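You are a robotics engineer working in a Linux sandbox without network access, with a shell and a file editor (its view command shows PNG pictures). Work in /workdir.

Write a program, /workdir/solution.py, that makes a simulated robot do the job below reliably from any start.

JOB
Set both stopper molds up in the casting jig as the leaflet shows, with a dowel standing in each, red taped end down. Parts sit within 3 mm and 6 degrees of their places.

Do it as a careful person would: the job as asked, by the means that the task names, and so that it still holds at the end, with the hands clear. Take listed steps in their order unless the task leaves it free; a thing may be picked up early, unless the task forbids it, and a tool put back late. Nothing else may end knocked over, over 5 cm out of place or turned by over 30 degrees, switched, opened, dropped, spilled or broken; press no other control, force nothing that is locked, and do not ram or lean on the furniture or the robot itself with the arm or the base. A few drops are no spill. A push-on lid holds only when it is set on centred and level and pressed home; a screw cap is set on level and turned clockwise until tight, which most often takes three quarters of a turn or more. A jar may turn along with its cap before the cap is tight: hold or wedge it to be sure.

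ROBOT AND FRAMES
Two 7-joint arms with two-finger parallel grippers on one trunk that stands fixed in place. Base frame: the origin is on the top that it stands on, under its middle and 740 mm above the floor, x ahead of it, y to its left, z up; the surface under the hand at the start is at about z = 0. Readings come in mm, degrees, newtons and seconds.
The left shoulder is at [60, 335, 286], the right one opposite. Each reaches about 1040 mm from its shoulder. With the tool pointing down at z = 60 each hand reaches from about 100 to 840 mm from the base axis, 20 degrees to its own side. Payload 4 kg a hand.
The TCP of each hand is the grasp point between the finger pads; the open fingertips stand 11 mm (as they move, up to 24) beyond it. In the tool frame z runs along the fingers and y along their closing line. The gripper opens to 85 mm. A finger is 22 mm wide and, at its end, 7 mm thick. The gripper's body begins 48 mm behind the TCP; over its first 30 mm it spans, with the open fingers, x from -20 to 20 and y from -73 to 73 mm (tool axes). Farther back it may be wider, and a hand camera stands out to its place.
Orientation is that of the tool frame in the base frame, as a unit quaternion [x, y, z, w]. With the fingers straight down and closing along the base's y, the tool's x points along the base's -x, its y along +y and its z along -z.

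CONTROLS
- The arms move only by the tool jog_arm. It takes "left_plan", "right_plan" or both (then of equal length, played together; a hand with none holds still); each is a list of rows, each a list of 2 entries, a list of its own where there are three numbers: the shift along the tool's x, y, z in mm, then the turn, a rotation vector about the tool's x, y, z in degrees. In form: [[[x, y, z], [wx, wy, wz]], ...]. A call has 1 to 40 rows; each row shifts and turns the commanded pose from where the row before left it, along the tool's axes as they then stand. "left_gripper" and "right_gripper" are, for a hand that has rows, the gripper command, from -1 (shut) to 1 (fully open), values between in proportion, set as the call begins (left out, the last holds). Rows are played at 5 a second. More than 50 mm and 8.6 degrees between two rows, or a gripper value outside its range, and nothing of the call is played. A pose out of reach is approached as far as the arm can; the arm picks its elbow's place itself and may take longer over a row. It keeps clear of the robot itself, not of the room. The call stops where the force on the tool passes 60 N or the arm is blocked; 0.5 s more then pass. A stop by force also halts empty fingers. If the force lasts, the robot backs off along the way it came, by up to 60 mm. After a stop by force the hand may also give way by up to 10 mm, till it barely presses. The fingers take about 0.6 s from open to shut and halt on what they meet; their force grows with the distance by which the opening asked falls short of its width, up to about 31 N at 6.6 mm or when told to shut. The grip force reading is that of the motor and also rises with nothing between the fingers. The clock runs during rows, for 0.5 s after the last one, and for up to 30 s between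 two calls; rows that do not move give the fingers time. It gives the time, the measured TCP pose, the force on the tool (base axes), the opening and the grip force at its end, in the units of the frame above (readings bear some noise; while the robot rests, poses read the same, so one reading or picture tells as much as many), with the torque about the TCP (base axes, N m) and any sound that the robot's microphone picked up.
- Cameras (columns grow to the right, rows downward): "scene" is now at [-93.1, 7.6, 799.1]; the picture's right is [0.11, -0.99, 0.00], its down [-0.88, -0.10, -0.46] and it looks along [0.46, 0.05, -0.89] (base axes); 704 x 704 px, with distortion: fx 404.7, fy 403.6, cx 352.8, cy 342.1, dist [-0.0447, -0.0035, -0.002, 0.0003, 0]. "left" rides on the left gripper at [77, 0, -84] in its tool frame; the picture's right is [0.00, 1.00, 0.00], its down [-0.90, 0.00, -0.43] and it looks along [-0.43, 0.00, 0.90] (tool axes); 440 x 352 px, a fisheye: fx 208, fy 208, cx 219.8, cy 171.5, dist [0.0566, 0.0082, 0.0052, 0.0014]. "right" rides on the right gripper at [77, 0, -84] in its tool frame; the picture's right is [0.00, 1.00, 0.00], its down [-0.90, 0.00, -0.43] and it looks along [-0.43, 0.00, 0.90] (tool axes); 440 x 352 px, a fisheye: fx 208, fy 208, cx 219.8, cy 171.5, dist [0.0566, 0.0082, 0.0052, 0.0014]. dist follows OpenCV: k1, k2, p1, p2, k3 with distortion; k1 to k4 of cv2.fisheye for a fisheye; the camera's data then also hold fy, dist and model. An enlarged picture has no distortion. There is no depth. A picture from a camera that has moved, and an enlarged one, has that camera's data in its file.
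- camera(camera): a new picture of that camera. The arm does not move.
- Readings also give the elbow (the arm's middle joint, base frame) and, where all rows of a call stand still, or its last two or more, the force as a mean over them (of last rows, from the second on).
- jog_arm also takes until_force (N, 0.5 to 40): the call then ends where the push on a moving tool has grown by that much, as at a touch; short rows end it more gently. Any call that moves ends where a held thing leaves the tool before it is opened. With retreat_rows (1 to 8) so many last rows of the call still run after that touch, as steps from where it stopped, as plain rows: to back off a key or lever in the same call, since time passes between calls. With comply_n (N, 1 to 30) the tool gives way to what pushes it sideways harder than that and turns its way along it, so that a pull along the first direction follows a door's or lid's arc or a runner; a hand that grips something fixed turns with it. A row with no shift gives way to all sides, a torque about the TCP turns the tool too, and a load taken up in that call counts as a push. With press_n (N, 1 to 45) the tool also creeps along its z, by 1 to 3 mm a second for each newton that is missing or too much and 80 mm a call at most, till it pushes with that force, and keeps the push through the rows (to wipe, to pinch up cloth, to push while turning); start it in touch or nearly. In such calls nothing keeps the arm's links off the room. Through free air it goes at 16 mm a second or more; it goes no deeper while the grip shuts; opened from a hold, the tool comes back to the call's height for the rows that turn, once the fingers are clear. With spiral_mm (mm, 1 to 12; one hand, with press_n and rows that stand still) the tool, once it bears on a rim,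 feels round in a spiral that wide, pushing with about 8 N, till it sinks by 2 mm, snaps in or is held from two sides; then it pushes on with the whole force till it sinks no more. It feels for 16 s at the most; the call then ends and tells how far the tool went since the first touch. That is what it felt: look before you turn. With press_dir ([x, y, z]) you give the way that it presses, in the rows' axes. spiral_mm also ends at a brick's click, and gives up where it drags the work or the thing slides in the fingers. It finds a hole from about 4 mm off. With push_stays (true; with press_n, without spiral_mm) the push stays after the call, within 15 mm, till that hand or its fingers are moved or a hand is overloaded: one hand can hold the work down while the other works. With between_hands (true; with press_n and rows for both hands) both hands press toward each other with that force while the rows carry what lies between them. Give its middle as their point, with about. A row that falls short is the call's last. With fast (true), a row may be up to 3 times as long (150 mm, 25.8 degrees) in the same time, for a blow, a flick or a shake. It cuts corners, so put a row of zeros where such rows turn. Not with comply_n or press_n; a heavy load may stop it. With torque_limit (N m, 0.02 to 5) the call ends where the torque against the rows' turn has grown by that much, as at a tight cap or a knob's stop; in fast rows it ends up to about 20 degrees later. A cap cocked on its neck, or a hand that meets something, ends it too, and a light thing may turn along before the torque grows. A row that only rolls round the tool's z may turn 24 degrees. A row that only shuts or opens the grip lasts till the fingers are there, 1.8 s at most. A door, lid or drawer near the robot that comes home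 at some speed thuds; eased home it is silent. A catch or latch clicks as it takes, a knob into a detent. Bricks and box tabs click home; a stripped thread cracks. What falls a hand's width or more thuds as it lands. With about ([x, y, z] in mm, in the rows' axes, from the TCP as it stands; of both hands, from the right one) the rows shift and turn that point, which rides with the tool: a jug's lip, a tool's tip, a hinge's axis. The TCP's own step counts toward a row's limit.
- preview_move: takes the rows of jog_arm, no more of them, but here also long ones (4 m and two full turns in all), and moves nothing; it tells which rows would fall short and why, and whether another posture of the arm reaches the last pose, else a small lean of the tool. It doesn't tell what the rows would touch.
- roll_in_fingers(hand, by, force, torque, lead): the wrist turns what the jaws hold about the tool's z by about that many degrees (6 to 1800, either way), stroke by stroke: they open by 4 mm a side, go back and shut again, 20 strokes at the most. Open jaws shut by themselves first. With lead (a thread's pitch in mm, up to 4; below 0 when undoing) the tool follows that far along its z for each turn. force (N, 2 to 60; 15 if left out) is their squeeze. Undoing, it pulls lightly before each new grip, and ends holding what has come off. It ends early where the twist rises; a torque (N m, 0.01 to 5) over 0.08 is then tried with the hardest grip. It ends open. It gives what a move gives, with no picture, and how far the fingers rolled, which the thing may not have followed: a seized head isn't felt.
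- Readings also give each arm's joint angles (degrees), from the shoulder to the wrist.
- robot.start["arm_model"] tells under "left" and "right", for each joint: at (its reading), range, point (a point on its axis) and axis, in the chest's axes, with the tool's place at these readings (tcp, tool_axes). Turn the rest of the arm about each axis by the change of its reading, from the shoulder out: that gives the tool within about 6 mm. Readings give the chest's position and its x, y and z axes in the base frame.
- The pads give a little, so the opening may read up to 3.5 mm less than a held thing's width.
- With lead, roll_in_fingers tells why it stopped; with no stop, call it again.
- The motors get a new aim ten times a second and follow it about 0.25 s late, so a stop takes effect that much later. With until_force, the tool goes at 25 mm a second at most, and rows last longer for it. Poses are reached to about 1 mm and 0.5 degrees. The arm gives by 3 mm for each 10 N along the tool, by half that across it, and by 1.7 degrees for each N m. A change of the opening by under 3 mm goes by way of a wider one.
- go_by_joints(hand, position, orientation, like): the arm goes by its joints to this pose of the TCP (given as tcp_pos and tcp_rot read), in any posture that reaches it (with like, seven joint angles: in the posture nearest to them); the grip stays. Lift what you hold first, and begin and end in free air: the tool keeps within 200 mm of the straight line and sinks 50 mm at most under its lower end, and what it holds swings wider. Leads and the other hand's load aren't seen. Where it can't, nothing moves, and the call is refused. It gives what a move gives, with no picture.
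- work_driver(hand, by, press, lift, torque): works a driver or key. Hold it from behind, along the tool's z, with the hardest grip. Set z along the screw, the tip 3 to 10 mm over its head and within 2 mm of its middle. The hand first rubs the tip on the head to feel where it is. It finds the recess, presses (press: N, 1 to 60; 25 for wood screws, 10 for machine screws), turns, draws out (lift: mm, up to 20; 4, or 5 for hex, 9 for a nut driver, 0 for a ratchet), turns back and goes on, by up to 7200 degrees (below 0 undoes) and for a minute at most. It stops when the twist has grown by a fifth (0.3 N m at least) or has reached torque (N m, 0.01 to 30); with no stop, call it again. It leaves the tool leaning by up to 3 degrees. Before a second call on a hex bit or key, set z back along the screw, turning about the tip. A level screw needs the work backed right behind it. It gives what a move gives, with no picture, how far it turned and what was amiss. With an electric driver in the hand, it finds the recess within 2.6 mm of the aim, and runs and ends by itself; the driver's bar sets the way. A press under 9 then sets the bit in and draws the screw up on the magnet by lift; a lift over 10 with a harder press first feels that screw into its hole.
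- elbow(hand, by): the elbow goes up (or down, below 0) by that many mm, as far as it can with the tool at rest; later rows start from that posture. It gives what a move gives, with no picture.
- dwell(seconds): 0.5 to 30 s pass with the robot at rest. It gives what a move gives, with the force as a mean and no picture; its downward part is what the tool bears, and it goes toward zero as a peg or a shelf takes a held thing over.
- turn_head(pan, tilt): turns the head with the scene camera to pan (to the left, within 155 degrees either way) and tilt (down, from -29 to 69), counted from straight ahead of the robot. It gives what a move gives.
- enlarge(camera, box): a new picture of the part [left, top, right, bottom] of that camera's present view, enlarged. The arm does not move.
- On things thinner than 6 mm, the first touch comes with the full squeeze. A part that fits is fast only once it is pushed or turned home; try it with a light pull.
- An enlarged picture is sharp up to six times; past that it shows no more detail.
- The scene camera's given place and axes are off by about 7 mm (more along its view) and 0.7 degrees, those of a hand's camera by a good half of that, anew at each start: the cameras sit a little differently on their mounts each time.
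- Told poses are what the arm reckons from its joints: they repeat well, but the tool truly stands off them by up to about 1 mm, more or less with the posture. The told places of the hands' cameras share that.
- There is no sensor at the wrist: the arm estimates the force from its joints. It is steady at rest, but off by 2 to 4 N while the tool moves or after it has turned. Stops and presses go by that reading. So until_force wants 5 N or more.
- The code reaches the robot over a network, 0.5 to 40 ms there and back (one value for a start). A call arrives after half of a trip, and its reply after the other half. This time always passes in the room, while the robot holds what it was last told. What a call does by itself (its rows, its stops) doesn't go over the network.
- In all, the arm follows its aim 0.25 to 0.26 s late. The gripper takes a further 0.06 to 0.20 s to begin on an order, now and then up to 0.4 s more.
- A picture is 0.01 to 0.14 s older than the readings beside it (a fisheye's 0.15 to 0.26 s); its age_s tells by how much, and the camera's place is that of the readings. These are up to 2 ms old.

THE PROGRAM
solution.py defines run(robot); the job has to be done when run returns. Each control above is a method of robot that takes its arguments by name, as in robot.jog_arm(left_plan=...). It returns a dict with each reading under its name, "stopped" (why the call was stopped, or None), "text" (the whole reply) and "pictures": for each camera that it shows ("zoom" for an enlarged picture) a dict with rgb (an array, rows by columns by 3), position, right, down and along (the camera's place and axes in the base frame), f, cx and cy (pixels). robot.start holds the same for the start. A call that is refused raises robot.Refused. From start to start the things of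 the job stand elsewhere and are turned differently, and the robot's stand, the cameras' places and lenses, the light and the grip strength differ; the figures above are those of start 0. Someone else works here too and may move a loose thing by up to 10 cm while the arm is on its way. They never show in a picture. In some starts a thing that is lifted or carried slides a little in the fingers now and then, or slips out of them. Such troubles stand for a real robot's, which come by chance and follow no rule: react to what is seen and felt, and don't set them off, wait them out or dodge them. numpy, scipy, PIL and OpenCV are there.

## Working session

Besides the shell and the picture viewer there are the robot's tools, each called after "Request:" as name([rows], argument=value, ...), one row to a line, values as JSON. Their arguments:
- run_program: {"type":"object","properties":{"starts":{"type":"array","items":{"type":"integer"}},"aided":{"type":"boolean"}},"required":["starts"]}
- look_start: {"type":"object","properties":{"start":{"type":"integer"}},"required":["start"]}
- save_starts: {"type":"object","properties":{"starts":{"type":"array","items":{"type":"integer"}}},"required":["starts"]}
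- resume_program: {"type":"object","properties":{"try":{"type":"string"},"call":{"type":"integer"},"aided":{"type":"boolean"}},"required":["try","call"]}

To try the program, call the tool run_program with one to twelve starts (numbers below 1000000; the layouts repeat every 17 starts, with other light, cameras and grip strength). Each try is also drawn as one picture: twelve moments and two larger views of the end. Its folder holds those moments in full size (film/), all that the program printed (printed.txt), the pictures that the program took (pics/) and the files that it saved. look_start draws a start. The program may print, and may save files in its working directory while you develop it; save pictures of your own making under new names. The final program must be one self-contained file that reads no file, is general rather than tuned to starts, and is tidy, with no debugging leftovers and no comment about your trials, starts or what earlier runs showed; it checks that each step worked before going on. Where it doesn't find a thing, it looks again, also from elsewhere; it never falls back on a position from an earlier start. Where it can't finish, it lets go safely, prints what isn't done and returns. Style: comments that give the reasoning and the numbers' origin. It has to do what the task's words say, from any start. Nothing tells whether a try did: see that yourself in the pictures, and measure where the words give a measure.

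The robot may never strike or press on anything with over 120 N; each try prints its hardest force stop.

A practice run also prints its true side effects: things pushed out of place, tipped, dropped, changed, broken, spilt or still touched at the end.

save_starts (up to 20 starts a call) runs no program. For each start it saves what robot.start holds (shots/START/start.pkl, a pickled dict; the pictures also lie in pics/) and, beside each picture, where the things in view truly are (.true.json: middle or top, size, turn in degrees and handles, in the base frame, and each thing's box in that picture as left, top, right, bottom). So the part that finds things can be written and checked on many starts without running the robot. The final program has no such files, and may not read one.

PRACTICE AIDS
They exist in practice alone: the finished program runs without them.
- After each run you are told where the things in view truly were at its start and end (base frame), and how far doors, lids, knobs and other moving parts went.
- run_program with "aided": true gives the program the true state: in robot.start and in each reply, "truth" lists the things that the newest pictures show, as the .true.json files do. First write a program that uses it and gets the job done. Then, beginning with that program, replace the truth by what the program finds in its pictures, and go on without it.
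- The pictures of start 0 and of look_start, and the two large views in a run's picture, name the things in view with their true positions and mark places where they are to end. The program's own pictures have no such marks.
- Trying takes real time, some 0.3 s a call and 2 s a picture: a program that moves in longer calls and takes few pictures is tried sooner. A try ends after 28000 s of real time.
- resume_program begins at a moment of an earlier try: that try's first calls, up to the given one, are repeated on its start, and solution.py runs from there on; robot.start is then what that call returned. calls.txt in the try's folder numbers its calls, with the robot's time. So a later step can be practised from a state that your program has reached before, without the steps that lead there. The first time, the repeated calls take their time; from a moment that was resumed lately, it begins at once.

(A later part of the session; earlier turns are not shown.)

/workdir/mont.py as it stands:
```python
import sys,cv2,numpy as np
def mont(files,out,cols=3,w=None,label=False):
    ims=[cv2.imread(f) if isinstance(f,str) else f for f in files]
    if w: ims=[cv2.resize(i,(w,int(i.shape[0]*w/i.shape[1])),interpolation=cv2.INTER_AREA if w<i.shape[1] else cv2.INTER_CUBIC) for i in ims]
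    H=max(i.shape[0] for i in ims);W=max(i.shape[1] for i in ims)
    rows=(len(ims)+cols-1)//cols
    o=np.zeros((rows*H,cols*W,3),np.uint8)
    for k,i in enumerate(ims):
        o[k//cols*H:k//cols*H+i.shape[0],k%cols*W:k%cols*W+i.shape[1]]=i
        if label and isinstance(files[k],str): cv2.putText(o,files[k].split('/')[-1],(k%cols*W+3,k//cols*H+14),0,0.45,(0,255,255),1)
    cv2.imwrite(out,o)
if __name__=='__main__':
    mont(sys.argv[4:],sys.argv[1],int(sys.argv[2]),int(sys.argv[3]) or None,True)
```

```bash
cd /workdir; cat src/80_job.py; cat exp/log.py build.sh lg.sh sub.py exp/dev.py exp/show.py
```

```text
# ---------------------------------------------------------------------------
# The job.
# ---------------------------------------------------------------------------

TOUCH = 6.0     # N: the least push that the arm's estimate tells from its own noise


class Job:
    def __init__(self, robot):
        self.robot, self.arms = robot, []
        self.arms += [Arm(robot, side, self.arms) for side in ("left", "right")]
        self.table = Table(self.arms)
        self.eyes = Eyes(robot, self.table)
        self.planner = Planner(self.table)
        self.arm = None         # the one arm that is out over the table
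        self.load = None        # what it holds, in its tool frame
        self.width = 0.0        # and how wide that is between the pads

    # ----- Moving about -----

    def held(self):
        return Thing(self.load.shape, self.arm.tcp @ self.load.pose)

    def check_load(self):
        # The opening may read up to 3.5 mm less than the width of what is held.
        if self.load and self.arm.gap < self.width - 4.5:
            self.table.lose(self.held())
            self.load = None
            raise Trouble("the part left the fingers")

    def move(self, poses, speed=240.0, **options):
        """A move that is meant to meet nothing."""
        stopped = self.arm.jog(poses, speed, **options)
        self.check_load()
        if stopped:
            raise Trouble(f"the arm was stopped ({stopped})")

    def feel(self, goal, speed=25.0):
        """A move that ends at a touch.  Gives whether it did."""
        stopped = self.arm.jog([goal], speed, until_force=TOUCH)
        self.check_load()
        return bool(stopped)

    def travel(self, goal):
        for route in itertools.islice(self.planner.routes(self.arm, goal, self.load), 6):
            if self.arm.can_follow(route):
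                return self.move(route, 160.0 if self.load else 240.0)
        raise Trouble("there is no clear way for the arm")

    def use(self, arm):
        """Takes the other arm out of the way."""
        if self.arm not in (None, arm):
            self.travel(self.arm.rest)
        self.arm = arm

    # ----- Getting to know the table -----

    def prepare(self):
        table, eyes = self.table, self.eyes
        for arm in self.arms:
            arm.jog([shift(z=arm.rest[2, 3] - arm.aim[2, 3]) @ arm.aim])
            if not arm.by_joints(arm.rest):
                arm.jog(arm.swing(arm.aim, arm.rest))
        for pan in (0, 20, -20):
            self.robot.turn_head(pan=pan, tilt=62)
            self.arms[0].settle()
            view = eyes.head.wide()
            leaflets = eyes.find(view, LEAFLET, 3)
            table.jig = next(iter(eyes.find(view, JIG, 1)), None)
            if table.jig:
                break
        else:
            raise Trouble("the casting jig is not to be seen")
        # The jig is the same both ways round; its y is taken to point away from the robot.
        away = table.jig.pose[:3, 1] * np.sign(table.jig.pose[:3, 1] @ table.jig.middle)
        table.jig.pose = shift(*table.jig.middle[:2]) @ turn(z=heading(away) - 90)
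        table.fixed += [table.jig] + leaflets
        for arm, doubt in zip(self.arms, (15, 1)):
            self.calibrate(arm, doubt)
        self.use(None)
        eyes.head.calibrate([s for s in [eyes.see_jig(eyes.head)] if s], table.jig, doubt=0)
        # Only now does the head's camera tell true places.
        table.fixed = table.things(*leaflets)
        table.fixed += eyes.find(view, LEAFLET, 3)
        view = eyes.overview()
        for table.rack in eyes.find(view, RACK, 1):
            table.fixed.append(table.rack)
        eyes.find_parts(view, {shape: table.missing(shape) for shape in (COLLAR, HALF, BAR, UPRIGHT, DOWEL)})
        table.clutter = Clutter(eyes.head.wide(), table.things())

    def calibrate(self, arm, doubt):
        """Views of the jig with the hand turned three ways tell its camera's error from the head's."""
        self.use(arm)
        jig, sightings = self.table.jig, []
        for along, yaw in ((-50, 170), (0, 90), (50, 10), (0, 50), (0, 130)):
            # At this height the fingers pass over everything but the leaflets.
            self.travel(pointing_down(*carry(jig.pose, [along * arm.outward, -15, 215]), yaw * arm.outward))
            arm.settle()
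            sightings += [s for s in [self.eyes.see_jig(arm.camera)] if s]
            for three in itertools.combinations(sightings, 3):
                found, misfit = arm.camera.calibrate(three, jig, doubt)
                if misfit < 1.5:
                    jig.pose = found
                    return
        raise Trouble(f"the {arm.side} hand's views of the jig do not agree")

    def vantages(self, spot):
        """(arm, pose) from which a hand's camera looks down at the spot, from its different sides."""
        arms = sorted(self.arms, key=lambda a: (a is not self.arm, abs(norm((spot - a.linkage.shoulder)[:2]) - 420)))
        for arm, out, yaw in itertools.product(arms, (10, 90), (135, 45, 180, 90, 0, -135, -90, -45)):
            T = pointing_down(*spot[:2], 235, yaw * arm.outward) @ shift(x=out)
            eye = (T @ HAND_CAMERA)[:3, 3]
            if (arm.linkage.reaches(T) and self.table.room(hand(OPEN).cloud, [T]) > 15
                    and clearance(np.linspace(eye, spot + [0, 0, 60], 60)[:45], self.table.fixed) > 0):
                yield arm, T

    def inspect(self, shape, spot):
        """Looks for a lost part round the spot: with the head, and from two sides with a hand."""
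        self.use(None)
        region = np.r_[arc(60 + shape.size.max() / 2, 0, *spot[:2]), arc(60, 100, *spot[:2])]
        views = [self.eyes.head.frame(region)]
        for arm, T in self.vantages(spot):
            if len(views) < 3 and all(norm((T @ HAND_CAMERA - view.pose)[:3, 3]) > 110 for view in views):
                self.use(arm)
                arm.opening = OPEN
                self.travel(T)
                arm.settle()
                views.append(arm.camera.frame(region))
        part = self.eyes.find_anyhow(views, shape, spot) if len(views) > 1 else None
        if part:
            self.table.add(part)

    def search(self, shape):
        """Looks for the lost parts of that shape: where their colour shows, and then where the head cannot see."""
        table, eyes = self.table, self.eyes
        self.use(None)
        view = eyes.overview()
        eyes.review(view, table.loose)
        table.clutter = Clutter(eyes.head.wide(), table.things())
        evidence = colour_evidence(view, "red" if shape is DOWEL else shape.colour, table.things())
        last = table.last_seen.get(shape, table.jig.middle) * [1, 1, 0]
        spots = [view.at_height(uv, 25) for _, uv, _ in patches(view, shape, ndimage.binary_opening(evidence > 0.2, np.ones((2, 2))))]
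        spots = sorted((s for s in spots if clearance(s[None], [t for t in table.fixed if t.shape is LEAFLET]) > -15), key=lambda spot: norm(spot - last))[:3]
        blind = [np.array([x, y * s, 0.0]) for x, y in ((90, 130), (180, 470), (560, 380)) for s in SIDES]
        for spot in spots + [last] + sorted(blind, key=lambda spot: norm(spot - last)):
            if table.missing(shape) > 0:
                self.inspect(shape, spot)

    # ----- Handling one part -----

    def pick(self, plan):
        """Takes the part up.  Gives False where things have moved, so that a new plan is needed."""
        arm, part, table = plan.arm, plan.part, self.table

        def grasp_pose(back=0.0):
            return part.pose @ plan.grasp.tool @ shift(z=-back)

        def still_there(mm, degrees):
            seen = self.eyes.look_at(arm, part)
            if not seen.likely:
                return False
            unmoved = near(seen.thing, part, mm, degrees)
            part.pose = seen.thing.pose
            return unmoved

        def look_round():
            self.travel(next(T for T in map(grasp_pose, (Planner.HIGH, 105, Planner.LOOK, 50)) if arm.linkage.reaches(T)))
            arm.settle()
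            view = arm.camera.wide(arc(200, 0, *part.middle[:2]))
            return self.eyes.review(view, [t for t in table.loose if norm(t.middle - part.middle) < 220])

        self.use(arm)
        arm.opening = plan.opening
        if not look_round():
            return False
        self.move([grasp_pose(Planner.LOOK)], 100)
        if not still_there(8, 8) or self.feel(grasp_pose()) or not still_there(4, 5):
            self.move([arm.aim @ shift(z=apart(arm.aim, grasp_pose())[0] - Planner.LOOK)], 60)
            part.misses += 1
            if part.misses > 1:
                table.lose(part)
            return False
        if apart(grasp_pose(), arm.tcp)[0] > 1.5:
            self.feel(grasp_pose(), 10)
        arm.grip(0)
        if not plan.grasp.width - 4.5 < arm.gap < plan.grasp.width + 2:
            arm.grip(plan.opening)
            self.move([arm.aim @ shift(z=-Planner.LOOK)], 60)
            return False
        table.loose.remove(part)
        self.load, self.width = Thing(part.shape, inverse(arm.tcp) @ part.pose), plan.grasp.width
        self.move([shift(*plan.lift) @ arm.aim], 40)
        return True

    def release(self):
        """Opens the fingers a little, and draws them back along their length."""
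        part, self.load = self.held(), None
        self.table.lose(part)
        self.arm.grip(self.width + RELEASE)
        self.move([self.arm.aim @ shift(z=-Planner.LOOK)], 50)
        return part

    def tool_for(self, place, height):
        """The tool's pose for the held part to be so high over the place."""
        return shift(z=height) @ place.pose @ inverse(self.load.pose)

    def measure_load(self, place):
        """Looks how the part lies in the hand.  Gives by how much that differs from what was thought."""
        self.arm.settle()
        self.check_load()
        before = self.held()
        seen = self.eyes.in_hand(self.arm, before, place)
        if not seen.likely:
            raise Trouble("the part is not to be made out in the fingers")
        self.load.pose = inverse(self.arm.tcp) @ seen.thing.pose
        log('hold changed', difference(self.load.pose @ inverse(before.pose) @ self.arm.tcp, np.eye(4)))
        return norm(seen.thing.points - before.points, axis=1).max()

    def steer(self, place):
        """Brings the held part over its place.  The arm sticks and slips by about half a millimetre,
        but its readings tell where it really is."""
        for _ in range(6):
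            error = difference(place.pose, self.held().pose)
            if np.abs(error[:2]).max() < 0.3:
                break
            self.feel(shift(*0.7 * error[:2]) @ self.arm.aim, 10)
        log('steered', _, error)

    def height_over(self, place):
        return self.held().middle[2] - place.middle[2]

    def lower(self, place, height, speed):
        """Lowers the held part to that height over its place.  Gives whether it touched on the way."""
        touched = self.feel(shift(z=height - self.height_over(place)) @ self.arm.aim, speed)
        log('lowered', height, touched, difference(place.pose, self.held().pose), self.arm.read('joint angles').round())
        return touched

    def insert(self, step, place):
        """Brings the held part down into its place, and lets go once it sits on the floor there."""
        arm = self.arm
        # High enough for a part that has slid down by 20 mm, or tipped by 8 degrees, on the way.
        hover = step.clear + 25 + 0.07 * step.shape.size[0]
        self.travel(self.tool_for(place, hover))
        for _ in range(4):
            self.measure_load(place)
            grasp = Grasp(inverse(self.load.pose), self.width, 0)
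            if self.table.room(hand(round(self.width)).cloud, [place.pose @ grasp.tool]) < -0.5:
                raise Trouble("the part has slid so that the fingers would be in the way")
            self.feel(self.tool_for(place, step.clear + 5))
            if self.measure_load(place) > 3:
                self.feel(self.tool_for(place, hover))
                continue
            self.steer(place)
            if step.clear > step.entry and not self.lower(place, step.entry + 3, 15):
                self.steer(place)
            self.lower(place, -4, 10 if step.entry < 50 else 20)
            if self.height_over(place) > 2.5:
                self.measure_load(place)
            if self.height_over(place) > 2.5:
                arm.jog([arm.aim], press_n=10, spiral_mm=2.5, press_dir=(-arm.aim[2, :3]).tolist())
                arm.aim = arm.tcp
                self.check_load()
                log('spiral', difference(place.pose, self.held().pose))
                self.lower(place, -4, 10)
            if self.height_over(place) < 2.5:
                if step.snug:
                    self.feel(shift(*step.snug * self.table.jig.pose[:2, 1], 0.5) @ arm.aim, 5)
                self.release()
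                return
            self.move([shift(z=hover - self.height_over(place)) @ arm.aim], 40)
        raise Trouble("the part does not go in")

    def set_down(self, place):
        """Puts the held part on the table."""
        self.travel(self.tool_for(place, 35))
        try:
            self.measure_load(place)
        except Trouble:
            self.check_load()
            if not self.load:
                raise
        self.feel(self.tool_for(place, 10))
        self.lower(place, -15, 10)
        self.table.add(self.release())

    # ----- The steps -----

    def workable(self, plans):
        """The first of the plans whose poses the robot itself finds within reach, or None."""
        return next(plans, None)

    def choose(self, step):
        """A plan that brings a part straight to its place, or else one that sets it down more handily."""
        table, planner = self.table, self.planner
        parts = [t for t in table.loose if t.shape is step.shape]
        goals = [table.place(step).pose @ s for s in step.shape.symmetries]
        plans = [p for p in (self.workable(planner.plans([t], goals, step.clear, self.arm)) for t in parts) if p]
        if plans:
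            # Beside a rear half the fingers have less room, so the awkward halves go in first.
            fair = [plan for plan in plans if plan.cost < 12 and step.snug]
            return (max(fair, key=lambda plan: plan.cost) if fair else min(plans, key=lambda plan: plan.cost)), True
        for part in parts:
            uprightness = max((part.pose @ s)[2, 2] for s in step.shape.symmetries)
            for rests in (step.shape.rests[:1], [r for r in step.shape.rests if r[2, 2] > uprightness - 0.5]):
                plan = self.workable(planner.plans([part], planner.free_places(part, rests), 10, self.arm))
                if plan:
                    return plan, False
        raise Trouble(f"no {step.shape.name} can be taken hold of" if parts else f"no {step.shape.name} is to be seen")

    def attempt(self, step):
        table = self.table
        place = table.place(step)
        if table.missing(step.shape) > 0:
            self.search(step.shape)
        if not any(near(t, place, 3, 6) for t in table.loose):
            plan, direct = self.choose(step)
            if not self.pick(plan):
                return
            if not direct:
                return self.set_down(Thing(step.shape, plan.goal))
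            self.insert(step, Thing(step.shape, plan.goal))
        self.arm.settle()
        part = self.eyes.in_place([self.arm.camera, self.eyes.head], place)
        if part:
            table.loose = [t for t in table.loose if not near(t, place, 3, 6)]
            table.placed[step] = part

    def recover(self):
        """Empties the hand, and takes it up out of whatever it was at."""
        arm = self.arm
        if arm and self.load:
            part, grasp = self.held(), Grasp(inverse(self.load.pose), self.width, 0)
            goals = [goal for rest in part.shape.rests for goal in self.planner.free_places(part, [rest])
                     if lean(goal @ grasp.tool) < 70 and self.planner.put_down(arm, part, grasp, goal, 10) is not None]
            self.set_down(Thing(part.shape, goals[0]))
        elif arm:
            arm.grip(max(arm.gap, 30))
            self.feel(shift(z=30) @ arm.aim)

    def work(self):
        tries = collections.Counter()
        while step := next((s for s in STEPS if s not in self.table.placed), None):
            tries[step] += 1
            if tries[step] > 8:
                raise Trouble(f"the {step.name} could not be set")
            try:
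                self.attempt(step)
            except Trouble as trouble:
                print(f"{step.name}: {trouble}")
                self.recover()


def run(robot):
    job = Job(robot)
    job.prepare()
    job.work()
    job.use(None)


# ---- development logging (not part of the final program) ----
import time as _time, traceback as _tb, pickle as _pickle
_LOG = open('log.txt', 'w'); _CLOCK = [0.0, 0]; _TRUTH = {}
def _fmt(a):
    if isinstance(a, Thing): return f"<{a.shape.name} {_fmt(a.middle)} yaw {heading(a.pose[:3,0]):.1f} up {_fmt(a.pose[2,:3])}>"
    if isinstance(a, Sighting): return f"{_fmt(a.thing)} q{a.quality:.2f} f{a.filled:.2f} e{a.evidence:.0f}"
    if isinstance(a, Plan): T=a.part.pose@a.grasp.tool; return f"Plan({a.arm.side} {_fmt(a.part)} tcp {_fmt(T[:3,3])} lean {lean(T):.0f}/{lean(a.goal@a.grasp.tool):.0f} cam {heading(T[:3,0]):.0f}/{heading((a.goal@a.grasp.tool)[:3,0]):.0f} w {a.grasp.width:.0f} gc {a.grasp.cost:.1f} open {a.opening} cost {a.cost:.1f})"
    if isinstance(a, (Shape, Step)): return a.name
    if isinstance(a, Arm): return a.side
    if isinstance(a, View): return f"pic{a.number}"
    if isinstance(a, Camera): return a.name
    if isinstance(a, np.ndarray) and a.shape == (4, 4): return f"T({_fmt(a[:3,3])} cam {heading(a[:3,0]):.0f} lean {lean(a):.0f})"
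    if isinstance(a, np.ndarray) and a.ndim > 1: return f"arr{a.shape}"
    if isinstance(a, (np.ndarray, list, tuple)): return '[' + ' '.join(map(_fmt, a)) + ']'
    if isinstance(a, (float, np.floating)): return f"{a:.2f}".rstrip('0').rstrip('.') if abs(a) < 20 else f"{a:.1f}"
    return str(a)
def log(*a): print(f"{_CLOCK[0]:.0f}s #{_CLOCK[1]}", *map(_fmt, a), file=_LOG, flush=True)
def _trace(cls, name, args=True):
    f = getattr(cls, name, None)
    if f is None: return
    def g(self, *a, **k):
        t = _time.process_time()
        if args == 'enter': log('>', name, *a)
        try: r = f(self, *a, **k)
        except Trouble as e: log('!', name, repr(e)); raise
        if name == 'find' and a[2] == 0: return r
        if args != 'enter' or r is not None: log(name, *(a if args is True else ()), '->', r, f"({_time.process_time()-t:.1f})")
        return r
    setattr(cls, name, g)
for _n in ('find', 'see_jig'): _trace(Eyes, _n)
for _n in ('look_at', 'measure', 'review', 'in_hand', 'find_anyhow'): _trace(Eyes, _n, False)
for _n in ('do', 'pick', 'insert', 'survey', 'calibrate', 'travel', 'set_down', 'attempt', 'inspect', 'search', 'release', 'recover'): _trace(Job, _n, 'enter')
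_cal = Camera.calibrate
def _cal2(self, s, jig, doubt):
    r = _cal(self, s, jig, doubt); log('calibrated', self.name, difference(self.correction, np.eye(4)), r[0][:3, 3], heading(r[0][:3, 0]), 'misfit', r[1]); return r
Camera.calibrate = _cal2
_enl = Camera.enlarge; _JOB = []
def _enl2(self, box):
    v = _enl(self, box); v.number = _CLOCK[1]; job = _JOB[0]
    things = [(t.shape.name, t.pose) for t in job.table.things() + ([job.held()] if job.load else [])]
    _pickle.dump(dict(rgb=cv2.imencode('.png', v.rgb.astype(np.uint8))[1], f=v.f, cx=v.centre[0], cy=v.centre[1], told=v.told, correction=self.correction, grey=self.grey, name=self.name,
                      things=things, hands=[(a.gap, a.tcp) for a in job.arms]), open(f'v{v.number}.pkl', 'wb'))
    return v
Camera.enlarge = _enl2
_init = Job.__init__
def _init2(self, robot): _init(self, robot); _JOB.append(self)
Job.__init__ = _init2
class _Spy:
    def __init__(s, r): s._r = r; s.start = r.start; s.Refused = r.Refused
    def __getattr__(s, n):
        def f(**k):
            try: r = getattr(s._r, n)(**k)
            except s.Refused as e: log('REFUSED', n, str(e)[:200]); raise
            _CLOCK[0] = r.get('time_s', _CLOCK[0]); _CLOCK[1] += 1
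            with open('calls.log', 'a') as o: print(_CLOCK[1], n, {a: (len(b) if 'plan' in a else b) for a, b in k.items()}, r['text'].replace('\n', ' | '), file=o)
            if n == 'preview_move' and 'fall short' in r['text']: log('preview', r['text'][:250].replace('\n', ' '))
            if r.get('stopped') and 'until_force' not in k: log('STOPPED', r['stopped'])
            for key in r:
                if 'sound' in key or 'heard' in key: log('SOUND', r[key])
            if r.get('truth'):
                with open('truth.log', 'a') as o: print(_CLOCK[1], _CLOCK[0], [(t['name'], t['centre'], t['yaw'], t['tilt']) for t in (r['truth']['things'] if isinstance(r['truth'], dict) else r['truth']) if 'centre' in t], file=o)
            return r
        return f
_run = run
def run(robot):
    try: _run(_Spy(robot))
    except Exception: log(_tb.format_exc()); print('EXC', _tb.format_exc()[-300:])
    log('end', _time.process_time())
#!/bin/bash
# usage: build.sh [extra files...]
cd /workdir; cat src/[0-9]*.py "$@" > solution.py; python -c "import ast;ast.parse(open('solution.py').read())"
#!/bin/bash
# lg.sh start from to [width]: log lines of the latest run of that start between two call numbers
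d=$(ls -d /workdir/runs/*_start$1 | tail -1); [[ $1 == *_* ]] && d=/workdir/runs/$1
awk -v a=$2 -v b=$3 '/^[0-9]+s #/{n=substr($2,2)+0} n>=a&&n<=b' $d/log.txt | cut -c1-${4:-200}
def sub(f,a,b):
    f='/workdir/src/'+f if '/' not in f else f
    s=open(f).read(); assert s.count(a)==1,(f,a[:60],s.count(a)); open(f,'w').write(s.replace(a,b))
def cut(f,a,b,new):
    "replace from a up to (not including) b"
    f='/workdir/src/'+f if '/' not in f else f
    s=open(f).read(); assert s.count(a)==1,(f,a[:60],s.count(a)); i=s.index(a); j=s.index(b,i) if b else len(s); open(f,'w').write(s[:i]+new+s[j:])
import glob,pickle,time,sys,json
for _f in sorted(glob.glob('/workdir/src/[0-9]*.py')): exec(compile(open(_f).read(),_f,'exec'))
sys.path.insert(0,'/workdir')
from mont import mont
np.set_printoptions(precision=2,suppress=True,linewidth=170)
class Cam:
    def __init__(s,grey=(100,100,100)): s.correction=np.eye(4);s.arms=[];s.grey=np.array(grey,float)
def overlay(view,things,others=(),gain=1.5,up=1,col=(0,255,0)):
    im=np.ascontiguousarray(np.clip(view.rgb[...,::-1]*gain,0,255).astype(np.uint8))
    if up>1: im=cv2.resize(im,None,fx=up,fy=up,interpolation=cv2.INTER_CUBIC)
    for t in things:
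        if not len(t.shape.edges):
            m=cv2.resize(view.mask([t]),im.shape[1::-1],interpolation=cv2.INTER_NEAREST);cv2.drawContours(im,cv2.findContours(m,cv2.RETR_LIST,cv2.CHAIN_APPROX_NONE)[0],-1,(0,200,255),1);continue
        P,_=visible_samples(view,t,[o for o in others if o is not t],5)
        for u in view.pixels(carry(inverse(view.pose)@t.pose,P)): cv2.circle(im,tuple((((u+.5)*up-.5)*16).round().astype(int)),10,col,-1,cv2.LINE_AA,4)
    return im
def loadpic(f):
    f=f[:-4] if f.endswith('.png') else f
    d=json.load(open(f+'.json'));d['rgb']=cv2.imread(f+'.png')[...,::-1];return d
SH={'mold half':HALF,'mold collar':COLLAR,'upright':UPRIGHT,'bridge bar':BAR,'taped dowel':DOWEL}
def truth(st):
    th=json.load(open(f'/workdir/shots/{st%17}/pics/000_scene.true.json'))['things'];out=[]
    for t in th:
        if t['name'] in SH: out.append(Thing(SH[t['name']],shift(*t['centre'][:2],t['foot_top_z'][0])@turn(z=t['yaw'])))
    d=np.mean([t.pose[:3,3] for t in out if t.shape is DOWEL],0)
    return out+[Thing(JIG,shift(d[0]-15,d[1]+255)@turn(z=-90)),Thing(RACK,shift(d[0]+25,d[1])@turn(z=-90))]
def desc(t): return f"{t.shape.name} {t.middle.round(1)} yaw {heading(t.pose[:3,0]):.1f} up {t.pose[2,:3].round(2)}"
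BYNAME={s.name:s for s in (HALF,COLLAR,UPRIGHT,BAR,DOWEL,JIG,RACK,LEAFLET,TRUNK,ARM_BASE)}
def rundir(r):
    return sorted(glob.glob(f'/workdir/runs/*_start{r}'))[-1] if '_' not in str(r) else f'/workdir/runs/{r}'
def loadv(r,n):
    d=pickle.load(open(f'{rundir(r)}/v{n}.pkl','rb'));d['rgb']=cv2.imdecode(d['rgb'],1);c=Cam(d['grey']);c.told=d['told'];c.correction=d['correction'];c.name=d['name']
    v=View(d,c);v.things=[Thing(BYNAME[n],T) for n,T in d['things']];v.hands=[Thing(hand(round(g)),T) for g,T in d['hands']];return v
# usage: show.py start|rundir tile cols n1 n2 ...   (n with suffix r = raw, no overlay)
exec(open('/workdir/exp/dev.py').read())
r,tile,cols=sys.argv[1],int(sys.argv[2]),int(sys.argv[3]);ims=[]
have=sorted(int(f.split('/v')[-1][:-4]) for f in glob.glob(rundir(r)+'/v*.pkl'));ns=[]
for a in sys.argv[4:]:
    raw=a.endswith('r');a=a.rstrip('r')
    if '-' in a: lo,hi=map(int,a.split('-'));ns+=[(n,raw) for n in have if lo<=n<=hi]
    else: ns.append((int(a),raw))
for n,raw in ns:
    v=loadv(r,n);al=v.things+v.hands;im=cv2.resize(overlay(v,[] if raw else al,al,gain=1.4),(tile,tile),interpolation=cv2.INTER_AREA if tile<v.size[0] else cv2.INTER_CUBIC)
    cv2.putText(im,f'{n} {v.camera.name}',(4,16),0,.55,(0,255,255),1);ims.append(im)
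while len(ims)%cols: ims.append(ims[0]*0)
cv2.imwrite('/tmp/a.png',np.vstack([np.hstack(ims[i:i+cols]) for i in range(0,len(ims),cols)]))
```

```bash
cd /workdir; sed -i 's/for g,T in d\[.hands.\]\];return v/for g,T in d["hands"]];v.robot=v.hands;return v/' exp/dev.py; tail -2 exp/dev.py; ./build.sh exp/log.py; nproc; free -g | head -2
```

```text
    d=pickle.load(open(f'{rundir(r)}/v{n}.pkl','rb'));d['rgb']=cv2.imdecode(d['rgb'],1);c=Cam(d['grey']);c.told=d['told'];c.correction=d['correction'];c.name=d['name']
    v=View(d,c);v.things=[Thing(BYNAME[n],T) for n,T in d['things']];v.hands=[Thing(hand(round(g)),T) for g,T in d["hands"]];v.robot=v.hands;return v
2
               total        used        free      shared  buff/cache   available
Mem:               3           0           3           0           0           3
```

Request:
run_program(starts=[0,1,3,4,6], aided=true)

```text
start 0: the program ran to its end; ended at 39 s after 30 calls; force stops 0; side effects: none; picture: runs/012_start0/film.png
truly, at the start (base frame, mm): mold half middle [184.0, 180.0, 23.0], turned -45.0 degrees; mold half middle [455.0, 284.0, 23.0], turned -117.0 degrees; mold half middle [449.0, 10.0, 23.0], turned -157.0 degrees; mold half middle [239.0, 415.0, 23.0], turned -42.0 degrees; mold collar middle [381.0, 279.0, 10.0], turned 92.0 degrees; upright middle [302.0, -271.0, 62.0], turned 99.0 degrees; taped dowel middle [350.0, -235.0, 89.0], turned -90.0 degrees; upright middle [460.0, -89.0, 62.0], turned 3.0 degrees; taped dowel middle [350.0, -315.0, 89.0], turned -90.0 degrees; bridge bar middle [156.0, -32.0, 10.0], turned 57.0 degrees; leaflet middle [604.0, -20.0, 133.0], turned -90.0 degrees; brass post middle [392.0, -440.0, 93.0], turned -90.0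 degrees; long stem middle [392.0, -480.0, 55.0], turned -90.0 degrees; short stem middle [348.0, -460.0, 35.0], turned -90.0 degrees; long stem middle [392.0, -520.0, 55.0], turned -90.0 degrees; brass post middle [392.0, -560.0, 93.0], turned -90.0 degrees
truly, at the end (base frame, mm): mold half middle [184.0, 180.0, 23.0], turned -45.0 degrees; mold half middle [455.0, 284.0, 23.0], turned -117.0 degrees; mold half middle [449.0, 10.0, 23.0], turned -157.0 degrees; mold half middle [239.0, 415.0, 23.0], turned -42.0 degrees; mold collar middle [381.0, 279.0, 10.0], turned 92.0 degrees; upright middle [302.0, -271.0, 62.0], turned 99.0 degrees; taped dowel middle [350.0, -235.0, 89.0], turned -90.0 degrees; upright middle [460.0, -89.0, 62.0], turned 3.0 degrees; taped dowel middle [350.0, -315.0, 89.0], turned -90.0 degrees; bridge bar middle [156.0, -32.0, 10.0], turned 57.0 degrees; leaflet middle [604.0, -20.0, 133.0], turned -90.0 degrees; brass post middle [392.0, -560.0, 93.0], turned -90.0 degrees; raindrop middle [243.0, -618.0, 18.0], turned -90.0 degrees; raindrop middle [243.0, -674.0, 18.0], turned -90.0 degrees; raindrop middle [243.0, -562.0, 18.0], turned -90.0 degrees; short stem middle [348.0, -540.0, 35.0], turned -90.0 degrees
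EXC ~~~^^^^^^^^^^^^
  File "solution.py", line 1923, in g
    try: r = f(self, *a, **k)
             ~^^^^^^^^^^^^^^^
  File "solution.py", line 1645, in calibrate
    raise Trouble(f"the {arm.side} hand's views of the jig do not agree")
<run_path>.Trouble: the left hand's views of the jig do not agree

start 1: the program ran to its end; ended at 62 s after 44 calls; force stops 0; side effects: none; picture: runs/012_start1/film.png
truly, at the start (base frame, mm): mold half middle [98.0, 52.0, 23.0], turned -43.0 degrees; mold half middle [379.0, 146.0, 23.0], turned 118.0 degrees; mold half middle [270.0, 172.0, 23.0], turned 162.0 degrees; mold half middle [432.0, -63.0, 23.0], turned 59.0 degrees; mold collar middle [443.0, 236.0, 10.0], turned 1.0 degrees; upright middle [118.0, -79.0, 62.0], turned -22.0 degrees; taped dowel middle [300.0, -235.0, 89.0], turned -90.0 degrees; upright middle [382.0, -136.0, 62.0], turned 148.0 degrees; taped dowel middle [300.0, -315.0, 89.0], turned -90.0 degrees; bridge bar middle [171.0, 21.0, 10.0], turned -92.0 degrees; brass post middle [342.0, -440.0, 93.0], turned -90.0 degrees; leaflet middle [567.0, -64.0, 133.0], turned -90.0 degrees; long stem middle [342.0, -480.0, 55.0], turned -90.0 degrees; short stem middle [298.0, -460.0, 35.0], turned -90.0 degrees; long stem middle [342.0, -520.0, 55.0], turned -90.0 degrees; brass post middle [342.0, -560.0, 93.0], turned -90.0 degrees
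truly, at the end (base frame, mm): mold half middle [98.0, 52.0, 23.0], turned -43.0 degrees; mold half middle [379.0, 146.0, 23.0], turned 118.0 degrees; mold half middle [270.0, 172.0, 23.0], turned 162.0 degrees; mold half middle [432.0, -63.0, 23.0], turned 59.0 degrees; mold collar middle [443.0, 236.0, 10.0], turned 1.0 degrees; upright middle [118.0, -79.0, 62.0], turned -22.0 degrees; taped dowel middle [300.0, -235.0, 89.0], turned -90.0 degrees; upright middle [382.0, -136.0, 62.0], turned 148.0 degrees; taped dowel middle [300.0, -315.0, 89.0], turned -90.0 degrees; bridge bar middle [171.0, 21.0, 10.0], turned -92.0 degrees; leaflet middle [567.0, -64.0, 133.0], turned -90.0 degrees; red scrap tray middle [280.0, 730.0, 13.0], turned -90.0 degrees; amber pane middle [420.0, 745.0, 52.0], turned -90.0 degrees; thumb nut middle [417.0, 928.0, 131.0], turned -90.0 degrees; brass post middle [342.0, -440.0, 93.0], turned -90.0 degrees
EXC ~~^^^^^^^^^^^^
  File "solution.py", line 1923, in g
    try: r = f(self, *a, **k)
             ~^^^^^^^^^^^^^^^
  File "solution.py", line 1645, in calibrate
    raise Trouble(f"the {arm.side} hand's views of the jig do not agree")
<run_path>.Trouble: the right hand's views of the jig do not agree

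start 3: the program ran to its end; ended at 58 s after 44 calls; force stops 0; side effects: none; picture: runs/012_start3/film.png
truly, at the start (base frame, mm): mold half middle [242.0, 258.0, 23.0], turned 17.0 degrees; mold half middle [489.0, 331.0, 23.0], turned 32.0 degrees; mold half middle [257.0, 125.0, 23.0], turned -70.0 degrees; mold half middle [208.0, 406.0, 23.0], turned -31.0 degrees; mold collar middle [366.0, 270.0, 10.0], turned -113.0 degrees; upright middle [427.0, -16.0, 62.0], turned 91.0 degrees; taped dowel middle [350.0, -235.0, 89.0], turned -90.0 degrees; upright middle [480.0, -294.0, 62.0], turned -140.0 degrees; taped dowel middle [350.0, -315.0, 89.0], turned -90.0 degrees; bridge bar middle [165.0, -49.0, 10.0], turned 83.0 degrees; brass post middle [392.0, -440.0, 93.0], turned -90.0 degrees; leaflet middle [581.0, 24.0, 133.0], turned -92.0 degrees; long stem middle [392.0, -480.0, 55.0], turned -90.0 degrees; short stem middle [348.0, -460.0, 35.0], turned -90.0 degrees; long stem middle [392.0, -520.0, 55.0], turned -90.0 degrees; short stem middle [348.0, -500.0, 35.0], turned -90.0 degrees
truly, at the end (base frame, mm): mold half middle [242.0, 258.0, 23.0], turned 17.0 degrees; mold half middle [489.0, 331.0, 23.0], turned 32.0 degrees; mold half middle [257.0, 125.0, 23.0], turned -70.0 degrees; mold half middle [208.0, 406.0, 23.0], turned -31.0 degrees; mold collar middle [366.0, 270.0, 10.0], turned -113.0 degrees; upright middle [427.0, -16.0, 62.0], turned 91.0 degrees; taped dowel middle [350.0, -235.0, 89.0], turned -90.0 degrees; upright middle [480.0, -294.0, 62.0], turned -140.0 degrees; taped dowel middle [350.0, -315.0, 89.0], turned -90.0 degrees; bridge bar middle [165.0, -49.0, 10.0], turned 83.0 degrees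; leaflet middle [581.0, 24.0, 133.0], turned -92.0 degrees; red scrap tray middle [330.0, 730.0, 13.0], turned -90.0 degrees; amber pane middle [470.0, 745.0, 52.0], turned -90.0 degrees; brass post middle [392.0, -440.0, 93.0], turned -90.0 degrees
EXC ~~^^^^^^^^^^^^
  File "solution.py", line 1923, in g
    try: r = f(self, *a, **k)
             ~^^^^^^^^^^^^^^^
  File "solution.py", line 1645, in calibrate
    raise Trouble(f"the {arm.side} hand's views of the jig do not agree")
<run_path>.Trouble: the right hand's views of the jig do not agree

start 4: the program ran to its end; ended at 37 s after 30 calls; force stops 0; side effects: none; picture: runs/012_start4/film.png
truly, at the start (base frame, mm): mold half middle [255.0, 271.0, 23.0], turned -119.0 degrees; mold half middle [185.0, 97.0, 23.0], turned -12.0 degrees; mold half middle [412.0, 30.0, 23.0], turned -155.0 degrees; mold half middle [399.0, 382.0, 23.0], turned 168.0 degrees; mold collar middle [400.0, 268.0, 10.0], turned -137.0 degrees; upright middle [267.0, -321.0, 62.0], turned -63.0 degrees; taped dowel middle [350.0, -235.0, 89.0], turned -90.0 degrees; upright middle [445.0, -104.0, 62.0], turned 99.0 degrees; taped dowel middle [350.0, -315.0, 89.0], turned -90.0 degrees; bridge bar middle [151.0, -152.0, 10.0], turned 53.0 degrees; leaflet middle [616.0, -1.0, 133.0], turned -92.0 degrees; brass post middle [392.0, -440.0, 93.0], turned -90.0 degrees; long stem middle [392.0, -480.0, 55.0], turned -90.0 degrees; short stem middle [348.0, -460.0, 35.0], turned -90.0 degrees
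truly, at the end (base frame, mm): mold half middle [255.0, 271.0, 23.0], turned -119.0 degrees; mold half middle [185.0, 97.0, 23.0], turned -12.0 degrees; mold half middle [412.0, 30.0, 23.0], turned -155.0 degrees; mold half middle [399.0, 382.0, 23.0], turned 168.0 degrees; mold collar middle [400.0, 268.0, 10.0], turned -137.0 degrees; upright middle [267.0, -321.0, 62.0], turned -63.0 degrees; taped dowel middle [350.0, -235.0, 89.0], turned -90.0 degrees; upright middle [445.0, -104.0, 62.0], turned 99.0 degrees; taped dowel middle [350.0, -315.0, 89.0], turned -90.0 degrees; bridge bar middle [151.0, -152.0, 10.0], turned 53.0 degrees; leaflet middle [616.0, -1.0, 133.0], turned -92.0 degrees; brass post middle [392.0, -560.0, 93.0], turned -90.0 degrees; raindrop middle [243.0, -618.0, 18.0], turned -90.0 degrees; raindrop middle [243.0, -674.0, 18.0], turned -90.0 degrees; raindrop middle [243.0, -562.0, 18.0], turned -90.0 degrees; short stem middle [348.0, -540.0, 35.0], turned -90.0 degrees
EXC ~~~^^^^^^^^^^^^
  File "solution.py", line 1923, in g
    try: r = f(self, *a, **k)
             ~^^^^^^^^^^^^^^^
  File "solution.py", line 1645, in calibrate
    raise Trouble(f"the {arm.side} hand's views of the jig do not agree")
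<run_path>.Trouble: the left hand's views of the jig do not agree

start 6: the program ran to its end; ended at 61 s after 51 calls; force stops 0; side effects: none; picture: runs/012_start6/film.png
truly, at the start (base frame, mm): mold half middle [211.0, 139.0, 23.0], turned -6.0 degrees; mold half middle [93.0, 208.0, 23.0], turned 26.0 degrees; mold half middle [444.0, 68.0, 23.0], turned -74.0 degrees; mold half middle [302.0, 184.0, 23.0], turned -118.0 degrees; mold collar middle [424.0, 264.0, 10.0], turned -64.0 degrees; upright middle [240.0, -297.0, 62.0], turned 99.0 degrees; taped dowel middle [350.0, -235.0, 89.0], turned -90.0 degrees; upright middle [530.0, -275.0, 62.0], turned -41.0 degrees; taped dowel middle [350.0, -315.0, 89.0], turned -90.0 degrees; bridge bar middle [168.0, -45.0, 10.0], turned -124.0 degrees; leaflet middle [603.0, 51.0, 133.0], turned -92.0 degrees; brass post middle [392.0, -440.0, 93.0], turned -90.0 degrees; long stem middle [392.0, -480.0, 55.0], turned -90.0 degrees; short stem middle [348.0, -460.0, 35.0], turned -90.0 degrees; long stem middle [392.0, -520.0, 55.0], turned -90.0 degrees; short stem middle [348.0, -500.0, 35.0], turned -90.0 degrees
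truly, at the end (base frame, mm): mold half middle [211.0, 139.0, 23.0], turned -6.0 degrees; mold half middle [93.0, 208.0, 23.0], turned 26.0 degrees; mold half middle [444.0, 68.0, 23.0], turned -74.0 degrees; mold half middle [302.0, 184.0, 23.0], turned -118.0 degrees; mold collar middle [424.0, 264.0, 10.0], turned -64.0 degrees; upright middle [240.0, -297.0, 62.0], turned 99.0 degrees; taped dowel middle [350.0, -235.0, 89.0], turned -90.0 degrees; upright middle [530.0, -275.0, 62.0], turned -41.0 degrees; taped dowel middle [350.0, -315.0, 89.0], turned -90.0 degrees; bridge bar middle [168.0, -45.0, 10.0], turned -124.0 degrees; brass post middle [392.0, -560.0, 93.0], turned -90.0 degrees; raindrop middle [243.0, -618.0, 18.0], turned -90.0 degrees; raindrop middle [243.0, -674.0, 18.0], turned -90.0 degrees; raindrop middle [243.0, -562.0, 18.0], turned -90.0 degrees; short stem middle [348.0, -540.0, 35.0], turned -90.0 degrees; long stem middle [392.0, -520.0, 55.0], turned -90.0 degrees
EXC ers)
  File "solution.py", line 1412, in right_way_round
    rival = best_of(refine(views, t, others, freedom(t), 6) for t in look_alikes(thing))
  File "solution.py", line 816, in best_of
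    return max(sightings, key=lambda sighting: sighting.evidence)
ValueError: max() iterable argument is empty
```

```bash
cd /workdir; ./lg.sh 0 0 40 170 | head -24; ./lg.sh 1 0 50 170 | grep -v travel| head -24;  ./lg.sh 6 0 60 170 | grep -v travel | head -20
```

```text
12s #9 find pic7 leaflet 3 -> [<leaflet [633.3 -8.87 122.6] yaw -90.8 up [0 0.01 1]> <leaflet [629.1 -650.5 122.3] yaw -90.0 up [-0 0.01 1]>] (0.9)
12s #10 find pic7 jig 1 -> [<jig [346.2 -13.25 10.54] yaw 89.9 up [0 -0.01 1]>] (0.3)
12s #10 > calibrate left 15
12s #10 > travel T([331.3 36.8 215.0] cam -10 lean 0)
21s #14 see_jig left -> [pic14 <jig [330.5 -16.92 8.68] yaw -90.2 up [-0 -0 1]>] (0.3)
21s #14 > travel T([331.2 -13.22 215.0] cam -90 lean 0)
26s #18 see_jig left -> [pic18 <jig [337.1 13.98 8.98] yaw -90.1 up [-0 0 1]>] (0.3)
26s #18 > travel T([331.1 -63.2 215.0] cam -170 lean 0)
31s #22 see_jig left -> [pic22 <jig [339.2 -21.9 8.9] yaw -90.1 up [0 -0 1]>] (0.3)
31s #22 calibrated left [22.4 -14.17 -10.33 0.07 -5.39 11.63] [333.9 -18.19 0] -102.8 misfit 8.65
31s #22 > travel T([331.2 -13.22 215.0] cam -130 lean 0)
34s #26 see_jig left -> [pic26 <jig [321.0 -30.9 11.35] yaw -103.0 up [0 0.01 1]>] (0.3)
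34s #26 calibrated left [34.2 -23.3 -18.4 0.2 -7.62 16.67] [334.4 -15.41 0] -95.6 misfit 10.91
34s #26 calibrated left [22.2 -23.7 -21.5 0.39 -4.28 10.28] [329.3 -11.06 0] -87.2 misfit 23.1
34s #26 calibrated left [-6.68 -13.48 -19.25 0.55 2.91 -4.42] [334.1 -18.02 0] -78.1 misfit 11.95
34s #26 calibrated left [0.92 -20.8 -25.3 0.68 6.66 -12.01] [308.9 -8.15 0] -86.0 misfit 18.92
34s #26 > travel T([331.2 -13.22 215.0] cam -50 lean 0)
39s #30 see_jig left -> [pic30 <jig [339.4 -56.3 22.1] yaw -76.5 up [0.02 0 1]>] (0.3)
39s #30 calibrated left [45.2 -33.9 -35.4 0.66 -1.72 6.21] [333.2 -20.8 0] -110.0 misfit 6.53
39s #30 calibrated left [48.5 -33.4 -38.2 0.82 -1.48 6.51] [326.6 -12.88 0] -94.5 misfit 22.5
39s #30 calibrated left [-34.1 -35.6 -37.1 0.75 8.2 -12.73] [358.7 5.68 0] -64.3 misfit 27.3
39s #30 calibrated left [-36.4 -31.0 -37.7 0.9 9.04 -14.33] [330.3 -22.1 0] -92.6 misfit 14.24
39s #30 calibrated left [-53.9 -27.4 -31.5 -0.11 11.68 -18.99] [337.6 -27.7 0] -80.4 misfit 21.0
39s #30 calibrated left [-38.3 -24.0 -27.4 -0.33 8.57 -12.53] [321.5 -28.3 0] -97.0 misfit 26.3
13s #9 find pic7 leaflet 3 -> [<leaflet [548.7 -659.0 122.6] yaw -89.3 up [-0.01 -0.01 1]> <leaflet [575.5 -85.5 112.1] yaw -87.1 up [-0.03 -0.02 1]>] (0.8)
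13s #10 find pic7 jig 1 -> [<jig [277.9 -31.3 7.03] yaw 89.8 up [0 0.01 1]>] (0.3)
13s #10 > calibrate left 15
21s #14 see_jig left -> [pic14 <jig [283.4 -18.97 5.63] yaw -89.8 up [-0.01 -0 1]>] (0.2)
26s #18 see_jig left -> [pic18 <jig [285.1 -17.64 6.29] yaw -89.8 up [-0.01 -0 1]>] (0.2)
30s #22 see_jig left -> [pic22 <jig [286.6 -19.38 5.99] yaw -89.8 up [0 0.01 1]>] (0.3)
30s #22 calibrated left [-0.77 2.42 -5.87 0.28 0.14 0.2] [285.0 -19.51 0] -89.9 misfit 0.2
30s #22 > calibrate right 1
43s #28 see_jig right -> [pic28 <jig [282.7 -16.91 8.38] yaw -89.5 up [-0 -0.01 1]>] (0.3)
49s #32 see_jig right -> [pic32 <jig [282.2 -5.02 8.82] yaw -89.6 up [0 -0 1]>] (0.3)
54s #36 see_jig right -> [pic36 <jig [286.3 -22.4 8.74] yaw -89.5 up [0 0 1]>] (0.3)
54s #36 calibrated right [3.58 5.31 -1.59 0.25 -0.38 1.17] [285.1 -16.47 0] -90.2 misfit 6.57
57s #40 see_jig right -> [pic40 <jig [288.1 -22.8 11.32] yaw -90.8 up [0 0.01 1]>] (0.2)
57s #40 calibrated right [6.95 10.37 -3.21 0.44 -0.72 2.26] [285.1 -16.41 0] -90.2 misfit 6.58
57s #40 calibrated right [9.2 12.95 -5.06 0.77 -0.87 2.31] [285.4 -15.13 0] -90.0 misfit 7.96
57s #40 calibrated right [11.44 12.44 -8.3 0.98 -0.81 1.95] [285.9 -19.1 0] -89.8 misfit 2.44
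57s #40 calibrated right [22.5 17.22 -8.74 1.07 -0.63 1.55] [294.9 -13 0] -89.8 misfit 5.29
62s #44 see_jig right -> [pic44 <jig [293.9 -37.6 22.3] yaw -91.1 up [-0.01 0 1]>] (0.3)
62s #44 calibrated right [25.2 21.9 -10.48 1.13 -0.88 2.62] [285.0 -16.38 0] -90.2 misfit 6.6
62s #44 calibrated right [26.9 23.9 -12.44 1.35 -0.93 2.66] [285.4 -15.09 0] -90.0 misfit 7.97
62s #44 calibrated right [18.41 24.7 -10.18 1.08 -1.23 2.2] [277.8 -16.1 0] -89.9 misfit 14.64
62s #44 calibrated right [20.3 23.5 -13.6 1.17 -1.11 1.85] [285.8 -19.09 0] -89.8 misfit 2.46
62s #44 calibrated right [22.4 14.68 -14.47 0.23 -1.74 1] [287.4 -23.6 0] -89.8 misfit 11.32
62s #44 calibrated right [21.9 9.19 -14.46 0.13 -2.01 0.39] [288.0 -22.2 0] -90.0 misfit 11.01
12s #10 find pic7 leaflet 3 -> [<leaflet [615.2 82.9 124.9] yaw -92.4 up [-0.01 -0 1]> <leaflet [603.4 -617.8 124.6] yaw -87.9 up [-0.04 -0 1]>] (1.0)
12s #11 find pic7 jig 1 -> [<jig [330.1 4.51 12.08] yaw 90.2 up [0.01 -0 1]>] (0.3)
12s #11 > calibrate left 15
20s #15 see_jig left -> [pic15 <jig [337.2 -23.8 12.03] yaw -90.3 up [0.01 0 1]>] (0.3)
24s #19 see_jig left -> [pic19 <jig [331.3 -23.0 11.36] yaw -90.2 up [0.01 -0 1]>] (0.3)
29s #23 see_jig left -> [pic23 <jig [331.6 -17.05 11.61] yaw -90.3 up [-0 -0 1]>] (0.3)
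29s #23 calibrated left [-1.59 1.61 0.51 -0.26 -0.32 -0.29] [335.0 -19.9 0] -90.1 misfit 0.32
29s #23 > calibrate right 1
41s #29 see_jig right -> [pic29 <jig [332.9 -24.2 11.22] yaw -90.1 up [0.01 -0.01 1]>] (0.3)
45s #33 see_jig right -> [pic33 <jig [338.0 -15.43 12.21] yaw -90.2 up [0 -0 1]>] (0.2)
50s #37 see_jig right -> [pic37 <jig [338.2 -17.39 12.03] yaw -90.1 up [-0 -0 1]>] (0.3)
50s #37 calibrated right [-1.93 0.78 -0.13 0.26 -0.33 0.3] [334.9 -18.85 0] -90.3 misfit 3.16
53s #41 see_jig right -> [pic41 <jig [336.6 -21.5 11.01] yaw -90.6 up [0.01 0.02 1]>] (0.3)
53s #41 calibrated right [-3.92 1.39 -0.3 0.49 -0.65 0.57] [334.9 -18.83 0] -90.3 misfit 3.16
53s #41 calibrated right [-6.07 3.2 -0.44 0.81 -0.81 0.5] [333.9 -20.0 0] -90.2 misfit 3.66
53s #41 calibrated right [-8.57 3.12 -1.67 1.19 -0.84 0.37] [334.3 -20.6 0] -90.1 misfit 1.48
59s #44 see_jig scene -> [pic44 <jig [329.9 4.39 12.4] yaw -89.5 up [-0.02 0 1]>] (0.4)
59s #44 calibrated scene [7.34 -4.34 2.52 -0.04 1.13 0.1] [334.3 -20.6 0] -90.1 misfit 0.17
59s #47 find pic7 leaflet 3 -> [<leaflet [603.5 49.8 135.1] yaw -92.0 up [-0 -0 1]> <leaflet [604.6 -646.6 131.7] yaw -88.9 up [-0.02 -0.01 1]>] (1.0)
59s #50 find pic48 dowel rack 1 -> [<dowel rack [374.4 -275.9 11.61] yaw -90.0 up [-0 0 1]>] (0.7)
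```

```bash
cd /workdir; python exp/show.py 0 400 3 14r 18r 22r; cp /tmp/a.png /tmp/a0.png; python exp/show.py 1 400 3 28r 32r 36r; python -c "
import cv2,numpy as np
cv2.imwrite('/tmp/a.png',np.vstack([cv2.imread('/tmp/a0.png'),cv2.imread('/tmp/a.png')]))"
```

```text
(no output)
```

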